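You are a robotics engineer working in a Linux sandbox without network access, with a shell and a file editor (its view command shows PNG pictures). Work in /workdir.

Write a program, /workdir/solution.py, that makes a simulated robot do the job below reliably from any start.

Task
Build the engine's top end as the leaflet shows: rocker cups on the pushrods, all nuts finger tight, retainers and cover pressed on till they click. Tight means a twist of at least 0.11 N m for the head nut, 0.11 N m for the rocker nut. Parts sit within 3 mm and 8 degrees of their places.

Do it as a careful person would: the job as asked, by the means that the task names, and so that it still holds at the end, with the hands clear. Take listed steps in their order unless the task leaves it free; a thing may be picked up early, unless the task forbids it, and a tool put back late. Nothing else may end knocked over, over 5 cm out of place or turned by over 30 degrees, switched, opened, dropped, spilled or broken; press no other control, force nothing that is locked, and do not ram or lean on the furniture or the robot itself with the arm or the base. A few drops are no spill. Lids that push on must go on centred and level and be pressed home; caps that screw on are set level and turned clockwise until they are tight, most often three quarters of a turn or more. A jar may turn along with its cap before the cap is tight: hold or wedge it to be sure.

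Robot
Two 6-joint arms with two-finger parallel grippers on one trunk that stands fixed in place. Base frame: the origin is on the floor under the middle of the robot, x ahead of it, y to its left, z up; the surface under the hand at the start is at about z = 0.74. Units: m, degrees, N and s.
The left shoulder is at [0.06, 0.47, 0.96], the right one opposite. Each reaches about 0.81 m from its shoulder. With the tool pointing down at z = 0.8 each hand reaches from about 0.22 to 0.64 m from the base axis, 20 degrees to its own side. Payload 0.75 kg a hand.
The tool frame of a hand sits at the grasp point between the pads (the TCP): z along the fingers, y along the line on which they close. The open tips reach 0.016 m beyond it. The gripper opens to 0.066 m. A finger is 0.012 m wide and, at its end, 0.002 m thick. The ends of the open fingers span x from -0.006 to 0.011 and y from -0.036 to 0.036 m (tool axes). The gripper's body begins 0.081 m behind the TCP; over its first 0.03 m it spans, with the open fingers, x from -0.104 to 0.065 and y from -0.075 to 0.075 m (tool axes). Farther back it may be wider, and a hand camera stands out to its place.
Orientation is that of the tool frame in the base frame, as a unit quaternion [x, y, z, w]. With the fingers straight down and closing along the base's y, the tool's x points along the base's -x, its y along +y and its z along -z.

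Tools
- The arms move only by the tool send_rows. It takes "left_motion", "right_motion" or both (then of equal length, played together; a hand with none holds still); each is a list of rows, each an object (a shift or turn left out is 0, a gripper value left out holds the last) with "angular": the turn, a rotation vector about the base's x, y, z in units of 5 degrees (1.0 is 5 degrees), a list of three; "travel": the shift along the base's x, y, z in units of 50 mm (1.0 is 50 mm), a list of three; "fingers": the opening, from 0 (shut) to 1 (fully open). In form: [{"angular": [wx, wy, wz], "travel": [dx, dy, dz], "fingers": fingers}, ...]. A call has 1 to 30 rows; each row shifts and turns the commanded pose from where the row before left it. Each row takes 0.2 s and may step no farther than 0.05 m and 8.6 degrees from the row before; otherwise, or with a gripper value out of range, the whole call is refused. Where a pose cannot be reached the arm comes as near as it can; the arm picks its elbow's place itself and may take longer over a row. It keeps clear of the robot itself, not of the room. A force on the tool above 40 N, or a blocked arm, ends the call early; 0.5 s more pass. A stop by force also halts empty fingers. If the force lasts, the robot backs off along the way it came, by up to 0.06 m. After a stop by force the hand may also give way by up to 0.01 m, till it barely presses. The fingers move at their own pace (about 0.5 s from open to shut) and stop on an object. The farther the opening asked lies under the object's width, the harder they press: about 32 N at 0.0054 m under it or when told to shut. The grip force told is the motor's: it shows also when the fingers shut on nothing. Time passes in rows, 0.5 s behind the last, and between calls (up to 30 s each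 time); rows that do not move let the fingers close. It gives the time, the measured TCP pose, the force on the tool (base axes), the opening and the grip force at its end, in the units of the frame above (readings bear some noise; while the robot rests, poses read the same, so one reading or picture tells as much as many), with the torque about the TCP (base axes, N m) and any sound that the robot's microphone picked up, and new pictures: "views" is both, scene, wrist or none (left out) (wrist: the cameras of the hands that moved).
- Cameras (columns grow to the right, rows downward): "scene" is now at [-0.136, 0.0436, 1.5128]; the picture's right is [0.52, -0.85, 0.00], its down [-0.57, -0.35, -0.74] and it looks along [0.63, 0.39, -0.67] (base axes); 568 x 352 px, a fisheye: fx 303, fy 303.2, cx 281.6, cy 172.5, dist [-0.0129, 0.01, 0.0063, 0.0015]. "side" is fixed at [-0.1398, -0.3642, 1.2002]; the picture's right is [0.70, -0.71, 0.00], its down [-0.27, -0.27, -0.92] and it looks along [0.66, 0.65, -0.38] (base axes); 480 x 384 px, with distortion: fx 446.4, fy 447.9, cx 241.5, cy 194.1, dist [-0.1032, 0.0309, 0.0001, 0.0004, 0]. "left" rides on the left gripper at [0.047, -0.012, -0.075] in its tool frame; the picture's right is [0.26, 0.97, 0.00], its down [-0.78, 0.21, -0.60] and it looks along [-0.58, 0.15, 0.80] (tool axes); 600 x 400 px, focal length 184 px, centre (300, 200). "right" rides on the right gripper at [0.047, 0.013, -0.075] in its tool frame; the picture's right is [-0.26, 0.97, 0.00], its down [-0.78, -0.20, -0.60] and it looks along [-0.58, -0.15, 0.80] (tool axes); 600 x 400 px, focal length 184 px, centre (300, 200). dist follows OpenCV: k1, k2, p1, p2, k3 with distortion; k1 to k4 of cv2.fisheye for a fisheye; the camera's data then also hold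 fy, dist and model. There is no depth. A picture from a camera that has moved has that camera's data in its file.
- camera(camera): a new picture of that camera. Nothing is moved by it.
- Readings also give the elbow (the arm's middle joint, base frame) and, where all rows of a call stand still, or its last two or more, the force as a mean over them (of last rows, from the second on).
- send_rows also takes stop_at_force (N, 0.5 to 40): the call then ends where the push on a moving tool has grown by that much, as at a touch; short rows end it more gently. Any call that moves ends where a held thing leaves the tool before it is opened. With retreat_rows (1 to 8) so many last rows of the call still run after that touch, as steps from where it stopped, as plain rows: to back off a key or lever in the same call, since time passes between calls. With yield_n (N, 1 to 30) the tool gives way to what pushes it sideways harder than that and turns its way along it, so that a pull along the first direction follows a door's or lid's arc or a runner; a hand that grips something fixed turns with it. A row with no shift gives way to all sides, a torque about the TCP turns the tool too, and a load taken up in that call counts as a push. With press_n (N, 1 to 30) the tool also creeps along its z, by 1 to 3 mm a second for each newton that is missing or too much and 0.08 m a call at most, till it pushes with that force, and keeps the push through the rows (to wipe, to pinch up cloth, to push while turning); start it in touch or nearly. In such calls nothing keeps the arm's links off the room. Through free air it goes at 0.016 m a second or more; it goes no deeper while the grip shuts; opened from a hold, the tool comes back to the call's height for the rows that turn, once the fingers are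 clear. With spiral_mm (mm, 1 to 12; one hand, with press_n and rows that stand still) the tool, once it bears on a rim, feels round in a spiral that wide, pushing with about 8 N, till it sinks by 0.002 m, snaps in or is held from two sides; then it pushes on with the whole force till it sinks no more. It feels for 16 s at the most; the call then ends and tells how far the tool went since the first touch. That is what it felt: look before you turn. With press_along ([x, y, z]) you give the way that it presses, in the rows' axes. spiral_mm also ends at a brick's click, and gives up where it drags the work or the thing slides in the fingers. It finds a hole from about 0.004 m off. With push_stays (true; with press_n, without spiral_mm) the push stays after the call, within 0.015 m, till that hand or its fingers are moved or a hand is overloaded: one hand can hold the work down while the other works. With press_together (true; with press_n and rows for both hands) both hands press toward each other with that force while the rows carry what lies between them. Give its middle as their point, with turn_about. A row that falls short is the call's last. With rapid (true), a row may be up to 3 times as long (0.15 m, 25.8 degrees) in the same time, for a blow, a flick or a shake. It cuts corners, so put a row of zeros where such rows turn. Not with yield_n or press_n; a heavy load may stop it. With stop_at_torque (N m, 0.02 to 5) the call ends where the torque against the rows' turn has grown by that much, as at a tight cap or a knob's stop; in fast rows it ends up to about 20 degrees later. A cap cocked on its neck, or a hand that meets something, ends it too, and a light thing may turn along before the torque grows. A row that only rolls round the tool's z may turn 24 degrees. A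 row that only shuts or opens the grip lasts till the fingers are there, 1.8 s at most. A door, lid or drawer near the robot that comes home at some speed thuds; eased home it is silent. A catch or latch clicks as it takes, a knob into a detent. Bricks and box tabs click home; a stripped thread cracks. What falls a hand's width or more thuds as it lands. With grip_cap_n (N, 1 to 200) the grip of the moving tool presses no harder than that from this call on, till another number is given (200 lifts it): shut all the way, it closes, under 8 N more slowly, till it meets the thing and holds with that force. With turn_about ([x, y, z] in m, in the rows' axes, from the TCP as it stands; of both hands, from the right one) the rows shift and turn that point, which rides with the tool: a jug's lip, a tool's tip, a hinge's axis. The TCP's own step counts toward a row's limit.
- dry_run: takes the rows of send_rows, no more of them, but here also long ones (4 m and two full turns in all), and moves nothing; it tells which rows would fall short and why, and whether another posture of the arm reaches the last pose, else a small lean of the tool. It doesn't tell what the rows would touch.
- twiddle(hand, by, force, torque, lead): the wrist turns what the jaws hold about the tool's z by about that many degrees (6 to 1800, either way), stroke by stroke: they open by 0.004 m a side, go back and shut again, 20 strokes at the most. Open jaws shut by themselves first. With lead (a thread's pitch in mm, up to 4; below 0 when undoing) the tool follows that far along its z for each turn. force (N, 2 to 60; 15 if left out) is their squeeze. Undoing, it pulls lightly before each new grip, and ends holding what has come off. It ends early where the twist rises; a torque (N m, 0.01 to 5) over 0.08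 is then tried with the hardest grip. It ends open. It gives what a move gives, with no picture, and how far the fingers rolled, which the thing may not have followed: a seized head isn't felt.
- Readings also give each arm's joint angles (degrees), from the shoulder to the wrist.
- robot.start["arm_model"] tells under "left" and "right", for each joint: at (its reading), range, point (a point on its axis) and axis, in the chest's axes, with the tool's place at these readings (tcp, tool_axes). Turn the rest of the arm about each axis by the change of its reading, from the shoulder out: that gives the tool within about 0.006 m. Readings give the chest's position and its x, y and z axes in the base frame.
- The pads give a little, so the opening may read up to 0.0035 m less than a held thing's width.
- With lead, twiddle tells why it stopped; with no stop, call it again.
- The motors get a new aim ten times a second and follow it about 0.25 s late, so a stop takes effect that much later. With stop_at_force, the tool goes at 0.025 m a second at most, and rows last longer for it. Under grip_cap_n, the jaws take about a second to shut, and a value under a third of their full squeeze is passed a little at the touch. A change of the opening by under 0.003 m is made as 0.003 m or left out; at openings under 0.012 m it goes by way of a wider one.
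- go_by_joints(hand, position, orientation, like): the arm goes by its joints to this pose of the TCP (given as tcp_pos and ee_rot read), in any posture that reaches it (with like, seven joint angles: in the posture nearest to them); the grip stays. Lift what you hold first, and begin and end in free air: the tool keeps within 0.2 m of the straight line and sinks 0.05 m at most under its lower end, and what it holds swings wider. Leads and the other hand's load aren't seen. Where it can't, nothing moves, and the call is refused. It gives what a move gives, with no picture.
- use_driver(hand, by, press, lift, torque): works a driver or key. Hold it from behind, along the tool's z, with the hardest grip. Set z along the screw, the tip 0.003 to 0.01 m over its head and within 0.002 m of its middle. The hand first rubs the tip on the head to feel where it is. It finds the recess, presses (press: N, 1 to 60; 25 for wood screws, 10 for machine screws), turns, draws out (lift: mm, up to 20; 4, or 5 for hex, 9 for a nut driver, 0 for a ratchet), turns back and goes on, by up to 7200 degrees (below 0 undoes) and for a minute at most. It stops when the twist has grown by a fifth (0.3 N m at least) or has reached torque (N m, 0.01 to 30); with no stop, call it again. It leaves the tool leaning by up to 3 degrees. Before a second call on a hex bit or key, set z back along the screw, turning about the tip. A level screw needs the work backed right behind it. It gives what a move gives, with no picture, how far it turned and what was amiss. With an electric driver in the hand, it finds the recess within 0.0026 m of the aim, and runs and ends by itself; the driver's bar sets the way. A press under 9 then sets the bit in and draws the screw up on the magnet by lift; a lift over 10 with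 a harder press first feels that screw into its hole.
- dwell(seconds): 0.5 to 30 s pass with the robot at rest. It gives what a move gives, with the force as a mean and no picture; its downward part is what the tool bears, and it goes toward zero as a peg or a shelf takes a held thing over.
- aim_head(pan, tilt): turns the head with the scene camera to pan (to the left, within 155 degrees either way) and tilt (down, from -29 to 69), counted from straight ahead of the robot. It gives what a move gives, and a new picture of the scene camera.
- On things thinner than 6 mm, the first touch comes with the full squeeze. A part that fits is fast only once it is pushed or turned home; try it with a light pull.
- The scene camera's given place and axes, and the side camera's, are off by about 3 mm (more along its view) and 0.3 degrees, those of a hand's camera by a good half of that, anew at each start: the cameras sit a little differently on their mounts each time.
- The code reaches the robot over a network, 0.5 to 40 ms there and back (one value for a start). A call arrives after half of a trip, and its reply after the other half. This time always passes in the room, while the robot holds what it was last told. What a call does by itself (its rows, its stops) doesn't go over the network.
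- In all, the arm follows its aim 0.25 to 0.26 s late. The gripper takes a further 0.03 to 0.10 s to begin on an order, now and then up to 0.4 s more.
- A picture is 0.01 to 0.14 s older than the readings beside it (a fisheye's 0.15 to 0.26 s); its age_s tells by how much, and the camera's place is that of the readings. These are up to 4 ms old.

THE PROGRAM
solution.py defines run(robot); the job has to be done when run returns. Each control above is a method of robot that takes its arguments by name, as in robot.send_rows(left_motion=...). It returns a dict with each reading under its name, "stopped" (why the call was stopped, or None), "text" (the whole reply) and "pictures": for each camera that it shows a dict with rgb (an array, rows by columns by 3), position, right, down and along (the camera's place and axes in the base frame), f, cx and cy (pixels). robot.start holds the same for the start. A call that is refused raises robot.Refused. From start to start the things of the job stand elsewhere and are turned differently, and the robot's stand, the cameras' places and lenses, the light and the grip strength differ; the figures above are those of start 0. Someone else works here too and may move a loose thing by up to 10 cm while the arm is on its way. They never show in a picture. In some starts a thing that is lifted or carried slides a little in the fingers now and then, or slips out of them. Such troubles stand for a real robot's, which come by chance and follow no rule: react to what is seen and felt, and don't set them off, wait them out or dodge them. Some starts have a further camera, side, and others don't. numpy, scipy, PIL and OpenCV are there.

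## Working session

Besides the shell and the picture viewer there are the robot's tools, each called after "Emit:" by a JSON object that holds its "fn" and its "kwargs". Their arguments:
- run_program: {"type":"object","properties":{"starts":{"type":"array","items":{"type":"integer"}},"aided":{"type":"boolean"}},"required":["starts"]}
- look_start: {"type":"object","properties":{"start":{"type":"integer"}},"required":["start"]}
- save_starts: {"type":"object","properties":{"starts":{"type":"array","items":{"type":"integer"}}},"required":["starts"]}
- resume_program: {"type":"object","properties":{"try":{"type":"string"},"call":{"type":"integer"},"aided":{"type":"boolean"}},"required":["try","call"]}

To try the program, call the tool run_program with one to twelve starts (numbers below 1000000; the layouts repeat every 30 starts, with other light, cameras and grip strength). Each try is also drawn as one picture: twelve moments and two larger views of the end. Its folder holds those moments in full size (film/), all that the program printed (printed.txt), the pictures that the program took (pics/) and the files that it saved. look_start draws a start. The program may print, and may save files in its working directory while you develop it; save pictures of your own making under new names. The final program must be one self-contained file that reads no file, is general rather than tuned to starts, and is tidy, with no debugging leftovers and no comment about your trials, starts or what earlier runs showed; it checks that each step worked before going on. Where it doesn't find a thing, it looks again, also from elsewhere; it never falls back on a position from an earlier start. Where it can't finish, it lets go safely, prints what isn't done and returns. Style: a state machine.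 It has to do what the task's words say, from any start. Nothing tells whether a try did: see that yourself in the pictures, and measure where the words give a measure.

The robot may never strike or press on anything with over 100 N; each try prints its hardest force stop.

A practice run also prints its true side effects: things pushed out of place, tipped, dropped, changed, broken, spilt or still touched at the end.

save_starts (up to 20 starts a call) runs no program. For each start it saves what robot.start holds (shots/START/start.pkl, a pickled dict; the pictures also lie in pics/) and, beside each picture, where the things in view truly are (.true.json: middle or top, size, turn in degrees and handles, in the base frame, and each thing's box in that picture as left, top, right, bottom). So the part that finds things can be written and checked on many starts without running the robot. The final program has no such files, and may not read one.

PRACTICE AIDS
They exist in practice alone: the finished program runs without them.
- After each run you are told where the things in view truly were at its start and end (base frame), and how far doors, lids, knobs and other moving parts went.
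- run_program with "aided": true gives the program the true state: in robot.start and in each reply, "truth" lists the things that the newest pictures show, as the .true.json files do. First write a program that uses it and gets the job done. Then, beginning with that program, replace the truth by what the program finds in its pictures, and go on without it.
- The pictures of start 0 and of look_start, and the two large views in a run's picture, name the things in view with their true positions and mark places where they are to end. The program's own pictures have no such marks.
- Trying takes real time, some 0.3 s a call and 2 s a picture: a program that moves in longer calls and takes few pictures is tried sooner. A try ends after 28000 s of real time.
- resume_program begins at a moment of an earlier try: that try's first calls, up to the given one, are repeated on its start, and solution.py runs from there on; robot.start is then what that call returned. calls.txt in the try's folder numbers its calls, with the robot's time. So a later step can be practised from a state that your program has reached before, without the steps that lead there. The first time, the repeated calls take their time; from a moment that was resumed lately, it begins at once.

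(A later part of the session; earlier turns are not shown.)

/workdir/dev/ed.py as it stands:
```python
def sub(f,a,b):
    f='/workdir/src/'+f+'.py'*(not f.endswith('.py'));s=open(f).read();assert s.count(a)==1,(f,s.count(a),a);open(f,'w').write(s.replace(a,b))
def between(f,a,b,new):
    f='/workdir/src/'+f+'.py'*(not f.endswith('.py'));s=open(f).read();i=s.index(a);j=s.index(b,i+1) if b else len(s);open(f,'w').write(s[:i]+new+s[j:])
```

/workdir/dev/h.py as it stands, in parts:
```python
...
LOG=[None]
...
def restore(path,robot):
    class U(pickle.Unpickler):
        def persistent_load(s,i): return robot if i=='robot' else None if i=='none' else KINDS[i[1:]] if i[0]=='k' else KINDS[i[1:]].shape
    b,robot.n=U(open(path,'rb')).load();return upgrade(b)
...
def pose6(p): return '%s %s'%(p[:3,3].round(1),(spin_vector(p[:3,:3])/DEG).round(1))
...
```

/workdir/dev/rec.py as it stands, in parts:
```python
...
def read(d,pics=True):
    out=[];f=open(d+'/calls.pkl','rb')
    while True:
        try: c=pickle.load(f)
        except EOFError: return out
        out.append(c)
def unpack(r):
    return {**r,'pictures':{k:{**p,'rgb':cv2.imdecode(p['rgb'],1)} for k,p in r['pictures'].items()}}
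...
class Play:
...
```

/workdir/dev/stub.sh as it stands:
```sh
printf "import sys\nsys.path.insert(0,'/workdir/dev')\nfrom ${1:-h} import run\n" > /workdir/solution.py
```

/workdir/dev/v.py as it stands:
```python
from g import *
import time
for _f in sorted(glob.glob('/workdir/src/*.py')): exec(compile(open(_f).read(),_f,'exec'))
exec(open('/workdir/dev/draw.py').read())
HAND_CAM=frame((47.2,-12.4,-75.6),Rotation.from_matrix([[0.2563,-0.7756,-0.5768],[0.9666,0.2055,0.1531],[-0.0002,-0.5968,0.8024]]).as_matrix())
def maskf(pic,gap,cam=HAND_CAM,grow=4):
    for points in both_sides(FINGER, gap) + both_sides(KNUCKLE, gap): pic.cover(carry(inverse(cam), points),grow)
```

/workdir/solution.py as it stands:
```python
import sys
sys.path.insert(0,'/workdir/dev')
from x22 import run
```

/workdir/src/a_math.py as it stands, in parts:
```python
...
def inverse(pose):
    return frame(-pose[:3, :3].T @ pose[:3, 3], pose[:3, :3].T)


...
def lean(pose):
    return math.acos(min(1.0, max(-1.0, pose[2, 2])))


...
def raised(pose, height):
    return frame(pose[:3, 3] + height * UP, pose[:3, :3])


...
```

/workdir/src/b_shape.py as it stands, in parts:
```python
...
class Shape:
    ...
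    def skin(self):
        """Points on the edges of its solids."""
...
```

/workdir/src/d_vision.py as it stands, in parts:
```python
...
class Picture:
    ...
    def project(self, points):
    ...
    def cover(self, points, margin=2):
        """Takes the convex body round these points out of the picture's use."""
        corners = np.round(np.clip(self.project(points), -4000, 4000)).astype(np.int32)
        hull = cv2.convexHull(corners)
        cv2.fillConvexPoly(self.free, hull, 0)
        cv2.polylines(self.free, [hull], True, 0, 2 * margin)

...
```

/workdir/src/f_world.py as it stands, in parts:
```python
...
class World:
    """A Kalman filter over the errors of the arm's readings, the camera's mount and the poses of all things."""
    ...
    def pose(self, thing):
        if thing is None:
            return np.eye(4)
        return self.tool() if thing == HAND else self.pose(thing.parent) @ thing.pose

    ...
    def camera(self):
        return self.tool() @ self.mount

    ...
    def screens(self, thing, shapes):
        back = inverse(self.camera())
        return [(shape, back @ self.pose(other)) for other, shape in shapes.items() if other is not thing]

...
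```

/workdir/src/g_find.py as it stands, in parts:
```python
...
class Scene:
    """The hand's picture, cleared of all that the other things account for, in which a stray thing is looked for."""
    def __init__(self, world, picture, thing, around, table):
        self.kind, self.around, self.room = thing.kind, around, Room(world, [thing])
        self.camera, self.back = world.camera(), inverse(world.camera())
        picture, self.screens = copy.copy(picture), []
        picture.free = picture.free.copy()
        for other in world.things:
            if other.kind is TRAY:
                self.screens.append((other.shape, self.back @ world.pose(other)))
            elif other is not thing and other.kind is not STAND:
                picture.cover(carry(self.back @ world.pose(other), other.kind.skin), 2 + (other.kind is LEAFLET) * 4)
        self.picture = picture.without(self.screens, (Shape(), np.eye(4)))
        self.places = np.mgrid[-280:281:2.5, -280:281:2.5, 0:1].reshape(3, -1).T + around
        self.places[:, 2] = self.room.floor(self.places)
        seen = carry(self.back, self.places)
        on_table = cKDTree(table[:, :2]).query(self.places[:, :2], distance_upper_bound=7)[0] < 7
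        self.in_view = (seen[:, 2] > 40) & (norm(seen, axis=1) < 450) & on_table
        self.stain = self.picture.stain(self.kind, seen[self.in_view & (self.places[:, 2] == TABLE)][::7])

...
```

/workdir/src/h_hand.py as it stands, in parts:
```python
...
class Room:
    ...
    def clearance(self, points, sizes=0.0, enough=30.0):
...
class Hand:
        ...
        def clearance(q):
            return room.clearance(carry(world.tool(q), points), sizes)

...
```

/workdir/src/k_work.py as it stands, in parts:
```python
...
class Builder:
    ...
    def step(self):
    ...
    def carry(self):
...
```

View /workdir/tmp/m.png

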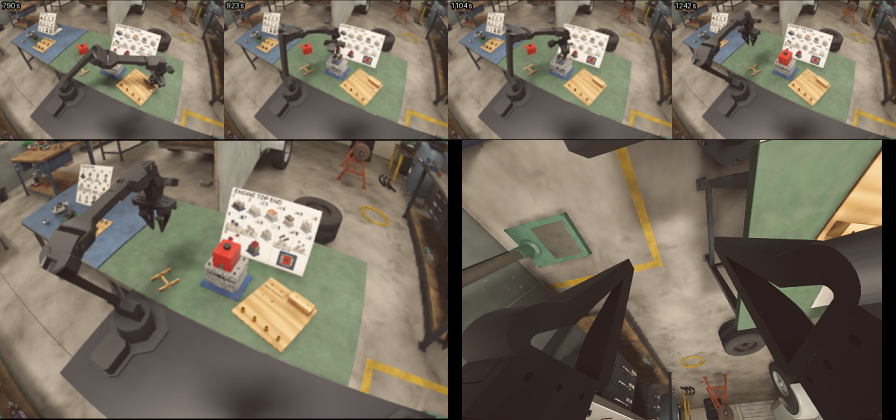

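```bash
cd /workdir/dev; cat > t22.py <<'EOF'
"""offline replay from a checkpoint, printing how the search weighs its guesses"""
from h import *
import h
h.LOG[0]=open('/dev/null','w');World.study=h._study
d,n,k=sys.argv[1],int(sys.argv[2]),int(sys.argv[3])
r=Play('/workdir/runs/'+d,n+k);b=restore(sorted(glob.glob('/workdir/runs/%s/ck_%04d*'%(d,n)))[0],r)
last=[c for c in r.c[:n+1] if not isinstance(c[2],str) and 'left' in c[2]['pictures']][-1];b.hand.picture=Picture(unpack(last[2])['pictures']['left'])
W=Scene.weigh
def weigh(s,g,at_home=False):
    p,sc=W(s,g,at_home);k=s.kind
    if r.n>=n+k_ and lean(g)<0.3: print(r.n,id(s)%1000,pose6(g),'->',pose6(p),'%.2f'%sc,at_home,'%.1f %.1f'%(s.room.clearance(carry(raised(p,3.5),k.skin)),s.room.clearance(carry(p,k.skin))))
    return p,sc
k_=k;Scene.weigh=weigh
try:
    while b.state: b.step()
except End: pass
EOF
python3 t22.py 049_start5 297 2 | head -20; sed -n '/^def tray_shape/,/^$/p' ../src/c_parts.py; sed -n '/^TRAY_PLACES/,/^}/p' ../src/c_parts.py
```

```text
299 448 [345.   -2.4 749. ] [0. 0. 0.] -> [345.   -2.4 749. ] [0. 0. 0.] 0.00 False 2.5 -1.0
299 8 [345.   -2.4 749. ] [0. 0. 0.] -> [345.1  -3.  749. ] [0.2 0.2 0.4] 0.70 False 2.5 -1.0
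299 448 [345.   -2.4 749. ] [ 0.   0.  20.1] -> [345.   -2.4 749. ] [-0.   0.  20.1] 0.00 False 2.5 -1.0
299 8 [345.   -2.4 749. ] [ 0.   0.  20.1] -> [345.  -3. 749.] [ 0.3  0.1 19.9] 0.70 False 2.5 -1.0
299 448 [349.4 -12.8 750. ] [  -0.    -0.2 -110.2] -> [349.4 -12.8 750. ] [  -0.    -0.2 -110.2] 0.00 True 3.5 -0.0
299 8 [349.4 -12.8 750. ] [  -0.    -0.2 -110.2] -> [349.5 -12.3 750. ] [  -0.1   -0.3 -110.4] 0.05 True 3.4 -0.1
def tray_shape():
    """Its origin lies on the board, in the middle of the row of head nuts."""
    shape = Shape().rectangle(-120.6, 126.5, -29.4, 207, 0, 6).solid(-120.6, 126.5, -29.4, 207, -10, 0)
    for x in (-87, -37):
        shape.ring(x, 180, 7, 5.3).ring(x, 120, 5, 5)
    for x in (33, 88):
        shape.ring(x, 180, 34.7, 3.6)
    return shape.box(8, 113, 159.7, 200, 0, 34.7, 4).box(-111.8, -12, 159.4, 197, 0, 7, 4, foot=False)

TRAY_PLACES = {
    DOWEL: [(-87, 180), (-37, 180)],
    HEAD_NUT: [(-87, 0), (-29, 0), (29, 0), (87, 0)],
    SPRING: [(-87, 120), (-37, 120)],
    RETAINER: [(-87, 60), (-37, 60)],
    PUSHROD: [(33, 180), (88, 180)],
    ROCKER: [(23, 90.7), (68, 90.7)],
    ROCKER_NUT: [(110, 60), (110, 120)],
}
```

```bash
cd /workdir/dev; cat >> t22.py <<'EOF'
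pic=b.hand.picture if False else None
r=Play('/workdir/runs/'+d,n+k);w=b.world;pic=Picture(unpack(r.c[n+k][2])['pictures']['left']);back=inverse(w.camera());im=pic.rgb[:,:,::-1].copy()
for o in w.things:
    P=carry(back@w.pose(o),o.kind.skin);hull=cv2.convexHull(np.round(np.clip(pic.project(P),-4000,4000)).astype(np.int32));cv2.polylines(im,[hull],True,(0,255,255),1)
    u=pic.project(carry(back@w.pose(b.job.thing),(0,0,7)))
    if cv2.pointPolygonTest(hull,u,False)>0: print(o.kind.name,P[:,2].min().round(),P[:,2].max().round())
cv2.imwrite('/workdir/tmp/m.png',im)
EOF
python3 t22.py 049_start5 297 2 | tail -3
```

```text
tray -123.0 188.0
leaflet -644.0 -183.0
rocker nut 128.0 143.0
```

View /workdir/tmp/m.png

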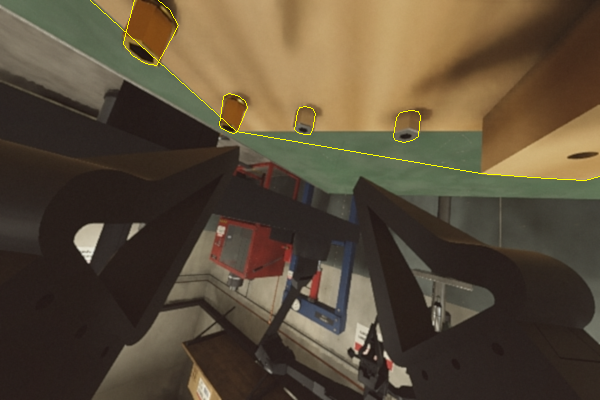

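```bash
cd /workdir; cat > /tmp/e.py <<'EOF'
from ed import *
sub('g_find','''            if other.kind is TRAY:
                self.screens.append((other.shape, self.back @ world.pose(other)))
            elif other is not thing and other.kind is not STAND:
                picture.cover(carry(self.back @ world.pose(other), other.kind.skin), 2 + (other.kind is LEAFLET) * 4)
''','''            skin = carry(self.back @ world.pose(other), other.kind.skin)
            if other.kind is TRAY:
                self.screens.append((other.shape, self.back @ world.pose(other)))
            elif other is not thing and other.kind is not STAND and skin[:, 2].max() > 10:
                picture.cover(skin[skin[:, 2] > 10], 2 + (other.kind is LEAFLET) * 4)
''')
EOF
cd dev; PYTHONPATH=. python3 /tmp/e.py; python3 t22.py 049_start5 297 2 | head -4; grep -n "\.cover(" ../src/*.py; sed -n '1,/def look_close/p' ../src/i_survey.py
```

```text
299 984 [344.5  -3.5 749. ] [ 0.   0.  20.1] -> [344.5  -3.2 748.9] [ 0.2  0.3 16.3] 0.32 False 2.4 -1.1
299 832 [344.5  -3.5 749. ] [ 0.   0.  20.1] -> [344.9  -3.3 749. ] [ 0.1  0.2 20. ] 0.69 False 2.5 -1.0
299 984 [344.5  -3.5 749. ] [0. 0. 0.] -> [344.5  -3.2 749.2] [-0.6  1.2  3.3] 0.32 False 2.6 -0.9
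299 832 [344.5  -3.5 749. ] [0. 0. 0.] -> [345.   -3.2 749. ] [0.  0.3 0.5] 0.68 False 2.5 -1.0
../src/f_world.py:190:            picture.cover(carry(inverse(self.mount), points), 1)
../src/g_find.py:65:                picture.cover(skin[skin[:, 2] > 10], 2 + (other.kind is LEAFLET) * 4)
../src/i_survey.py:47:                        picture.cover(carry(back @ other.pose, other.kind.skin), 1)
# ------------------------------------------------------------------ looking for things

RIGHT_REST = (300.0, -480.0, 1030.0)
LOOKOUT = frame((290, 500, 1080), pointing(0))
HEAD_AIMS = ((28, 48), (40, 52), (15, 44))


def stances_round(place, distances, heights, tilts):
    """Poses of the tool all round a place, with the camera looking toward it."""
    return [frame(place + height * UP - distance * spin(yaw * UP)[:, 0], pointing(yaw, tilt * DEG))
            for yaw in np.radians(range(-150, 151, 30)) for distance in distances for height in heights for tilt in tilts]


class Scout:
    """Finds the big things with the head's camera, and all else with the hand's."""

    def __init__(self, robot, hand):
        self.robot, self.hand, self.world = robot, hand, hand.world
        self.table = WORK_AREA     # the places on the table that the arm reaches
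        self.ground = WORK_AREA    # those amid the kit

    def clear_view(self):
        """Parks the right arm, which has no part in the work, and lifts the left one out of the head's view."""
        arm, reply = self.hand.arm, self.robot.start
        for _ in range(4):
            shift = np.array(RIGHT_REST) - np.array(reply["right_tcp_pos"]) * 1000
            count = int(norm(shift) / 30)
            if count:
                reply = arm.take(self.robot.send_rows(right_motion=[{"travel": (shift / (count + 1) / 50).tolist()}] * (count + 1), views="none"))
        arm.relax()
        self.hand.note(False)
        self.hand.follow(self.hand.timed([arm.q, self.world.solve(LOOKOUT)])[0], OPEN)

    def find_big(self, things):
        """Looks for big things on the table, from three aims of the head if need be. Returns those not found."""
        world, missing = self.world, list(things)
        for pan, tilt in HEAD_AIMS:
            picture = Picture(self.robot.aim_head(pan=pan, tilt=tilt)["pictures"]["scene"])
            back = inverse(picture.pose)
            tints = picture.tints(carry(back, WORK_AREA[abs(WORK_AREA[:, :2] - (450, 350)).max(1) < 220]))
            places = table_places(picture, picture.pose, tints)
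            places = places[norm((places - world.chain.shoulder)[:, :2], axis=1) < REACH + WRIST]
            self.table = places if self.table is WORK_AREA else np.unique(np.r_[self.table, places], axis=0)
            for thing in list(missing):
                for other in world.things:
                    if other.kind.tints and other.parent is None and other not in missing:
                        picture.cover(carry(back @ other.pose, other.kind.skin), 1)
                pose, support = find_from_afar(picture, picture.pose, tints, thing.kind, world.family(thing), (), places)
                if support > 0.3:
                    world.put(thing, None, pose, slack((6, 6, 1), (0.1, 0.1, 1.5)))
                    missing.remove(thing)
            if not missing:
                break
        return missing

    def find_kit(self):
        world, kit = self.world, {}
        for kind in (BLOCK, TRAY, GASKET, COVER, LEAFLET, CYLINDER_HEAD):
            kit[kind] = [world.add(kind, np.eye(4))]
            kit[kind][0].watched = kind is not LEAFLET
        big = list(world.things)
        for kind, places in TRAY_PLACES.items():
            kit[kind] = [world.add(kind, flat(x, y), kit[TRAY][0]) for x, y in places]
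        for thing in self.find_big(big):
            if thing.kind is not LEAFLET:
                raise Trouble(f"the {thing.kind.name} is nowhere to be seen")
            world.things.remove(thing)
        hull = cv2.convexHull(np.concatenate([carry(thing.pose, thing.kind.skin)[:, :2] for thing in big if thing.watched]).astype(np.float32))
        self.ground = np.array([place for place in WORK_AREA[::2] if cv2.pointPolygonTest(hull, place[:2], True) > 22])
        cover = kit[COVER][0]
        if abs(wrap(heading(cover.pose) - heading(kit[BLOCK][0].pose))) > 90 * DEG:
            cover.pose = cover.pose @ flat(yaw=math.pi)
        return kit

    def gauge_arm(self, kit):
        """Learns where the fingers are in the hand's picture, and how the arm's readings err."""
        world, hand = self.world, self.hand
        block, tray = world.pose(kit[BLOCK][0])[:3, 3], carry(world.pose(kit[TRAY][0]), (0, 60, 0))
        world.observe(Picture(self.robot.camera(camera="left")["pictures"]["left"]), HAND, finger_shape(hand.arm.gap), least=0.3)
        hand.travel(frame((block[0] - 30, block[1], TABLE + 300), pointing(0)), look=False)
        picture = Picture(self.robot.camera(camera="left")["pictures"]["left"])
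        world.mask_fingers(picture, hand.arm.gap)
        everything = Shape()
        for thing, shape in world.shapes().items():
            everything.add(shape, world.pose(thing))
        world.observe(picture, None, everything, least=0.25, blur=(4, 0.5), count=10)
        world.study(picture, hand.arm.gap)
        for (x, y, _), height, yaw, tilt in ((block, 230, -70, 5), (tray, 170, -40, 20), (block, 200, 50, 15), (block, 170, 0, 0)):
            goal = hand.drawn_in(frame((x, y, TABLE + height), pointing(yaw * DEG, tilt * DEG)))
            if world.solve(goal) is not None:
                hand.travel(goal)

    def turned_round(self, thing):
        """From afar a big thing looks much the same either way round; the hand's picture decides."""
        pose = self.world.pose(thing) @ flat(yaw=math.pi)
        return self.world.reconsider(self.hand.picture, thing, pose, slack((5, 5, 1), (0.5, 0.5, 2)), 0.05)

    def aimed_at(self, place, distance, yaws):
        """Poses of the tool from which the camera has a place in its free view, beside the fingers."""
        toward = math.atan2(*(place - self.world.chain.shoulder)[1::-1])
        target = self.world.mount[:3, 3] + distance * unit((-0.2, 0.07, 1))
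        turns = [pointing(toward + yaw * DEG, tilt * DEG) for tilt in (0, 15, 30, 45) for yaw in yaws]
        return [frame(place - axes @ target, axes) for axes in turns]

    def look_close(self, thing, pose, home=None, scene=None):
```

```bash
cd /workdir; ls runs | cut -c1-3 | uniq -c | tr '\n' ' ' | sed 's/  */ /g'; echo; cat > dev/moved.py <<'EOF'
import glob,re,os
n=0
for f in sorted(glob.glob('/workdir/runs/0[2-9]*/log.txt')):
    t=open(f).read()
    if 'resumed' in t[:300]: continue
    n+=1;S=re.findall(r'== (\d+) (\w+) (.*?) left \d+ tries (\d+)',t)
    for a,b in zip(S,S[1:]):
        if b[1]=='search' and a[1] in('approach','grasp') and b[3]=='0': print(f.split('/')[-2],a,b)
print(n)
EOF
python3 dev/moved.py | head -20
```

```text
 1 002 1 004 1 005 1 006 2 007 1 008 1 009 1 010 1 011 1 012 1 013 1 014 1 015 1 016 1 017 1 018 1 019 1 020 1 021 1 022 1 023 2 024 4 025 1 026 1 027 1 028 1 029 1 030 1 031 1 032 1 033 1 034 8 035 6 036 8 037 2 038 4 039 1 040 1 041 1 042 1 043 4 044 4 045 8 046 1 047 1 048 6 049 
035_start34 ('175', 'approach', 'head nut', '0') ('176', 'search', 'head nut', '0')
035_start55 ('173', 'approach', 'head nut', '0') ('174', 'search', 'head nut', '0')
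037_start65 ('328', 'approach', 'retainer', '0') ('329', 'search', 'retainer', '0')
037_start67 ('177', 'approach', 'head nut', '0') ('178', 'search', 'head nut', '0')
046_start70 ('129', 'approach', 'head nut', '0') ('131', 'search', 'head nut', '0')
046_start72 ('73', 'approach', 'head nut', '0') ('74', 'search', 'head nut', '0')
049_start3 ('263', 'approach', 'rocker', '0') ('265', 'search', 'rocker', '0')
51
```

```bash
cd /workdir; for a in 046_start70:131 046_start72:74 037_start65:329 037_start67:178 049_start3:265; do d=${a%:*}; n=${a#*:}; echo $a; grep -n "^== $n search" -B3 -A8 runs/$d/log.txt | grep "Grip\|found" | sed 's/ \+/ /g' | cut -c1-140; done
```

```text
046_start70:131
187- Grip yaw 60 tilt 0 rake 0 [50. 40. 77. -2. 65. 13.] [391.1 84. 750.1] [ -0.1 -0.1 -99. ]
190- found 0.48 [444.5 45.7 749.9] [-0. -0.4 17.9] lean 0 0s
192- found 0.50 [444.4 45.7 749.7] [-0.8 -0. 19.4] lean 1 0s
195- Grip yaw 240 tilt 0 rake 0 [ 48. 54. 49. -2. 77. -50.] [444.1 46.1 750. ] [-0.9 -0.1 19.7]
046_start72:74
105- Grip yaw 60 tilt 0 rake 0 [ 46. 21. 111. 3. 50. 12.] [321.9 186. 750.7] [ -0. -0.3 -96.7]
108- found 0.45 [327.9 155.2 751. ] [-0.6 -1.1 18.3] lean 1 0s
110- found 0.00 0s
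112- found 0.45 [327.6 155.4 751. ] [-0.4 -0.5 18.6] lean 1 0s
114- found 0.00 0s
037_start65:329
037_start67:178
049_start3:265
383- Grip yaw 90 tilt 8 rake 0 [49. 60. 40. -8. 75. 57.] [471.5 32.3 751.5] [ -0. -0.1 -83.9]
386- found 0.83 [458.1 27.3 751. ] [ -0.4 -0.2 -88.6] lean 0 7s
388- found 0.83 [458.1 27.5 751.2] [ -0. -0.4 -88.8] lean 0 5s
391- Grip yaw 90 tilt 4 rake 0 [49. 60. 38. -4. 78. 51.] [458.2 28. 751.3] [ 0.4 0.3 -89. ]
```

```bash
cd /workdir; sh dev/stub.sh; rm -rf runs/00* runs/01* runs/02*
```

```text
(no output)
```

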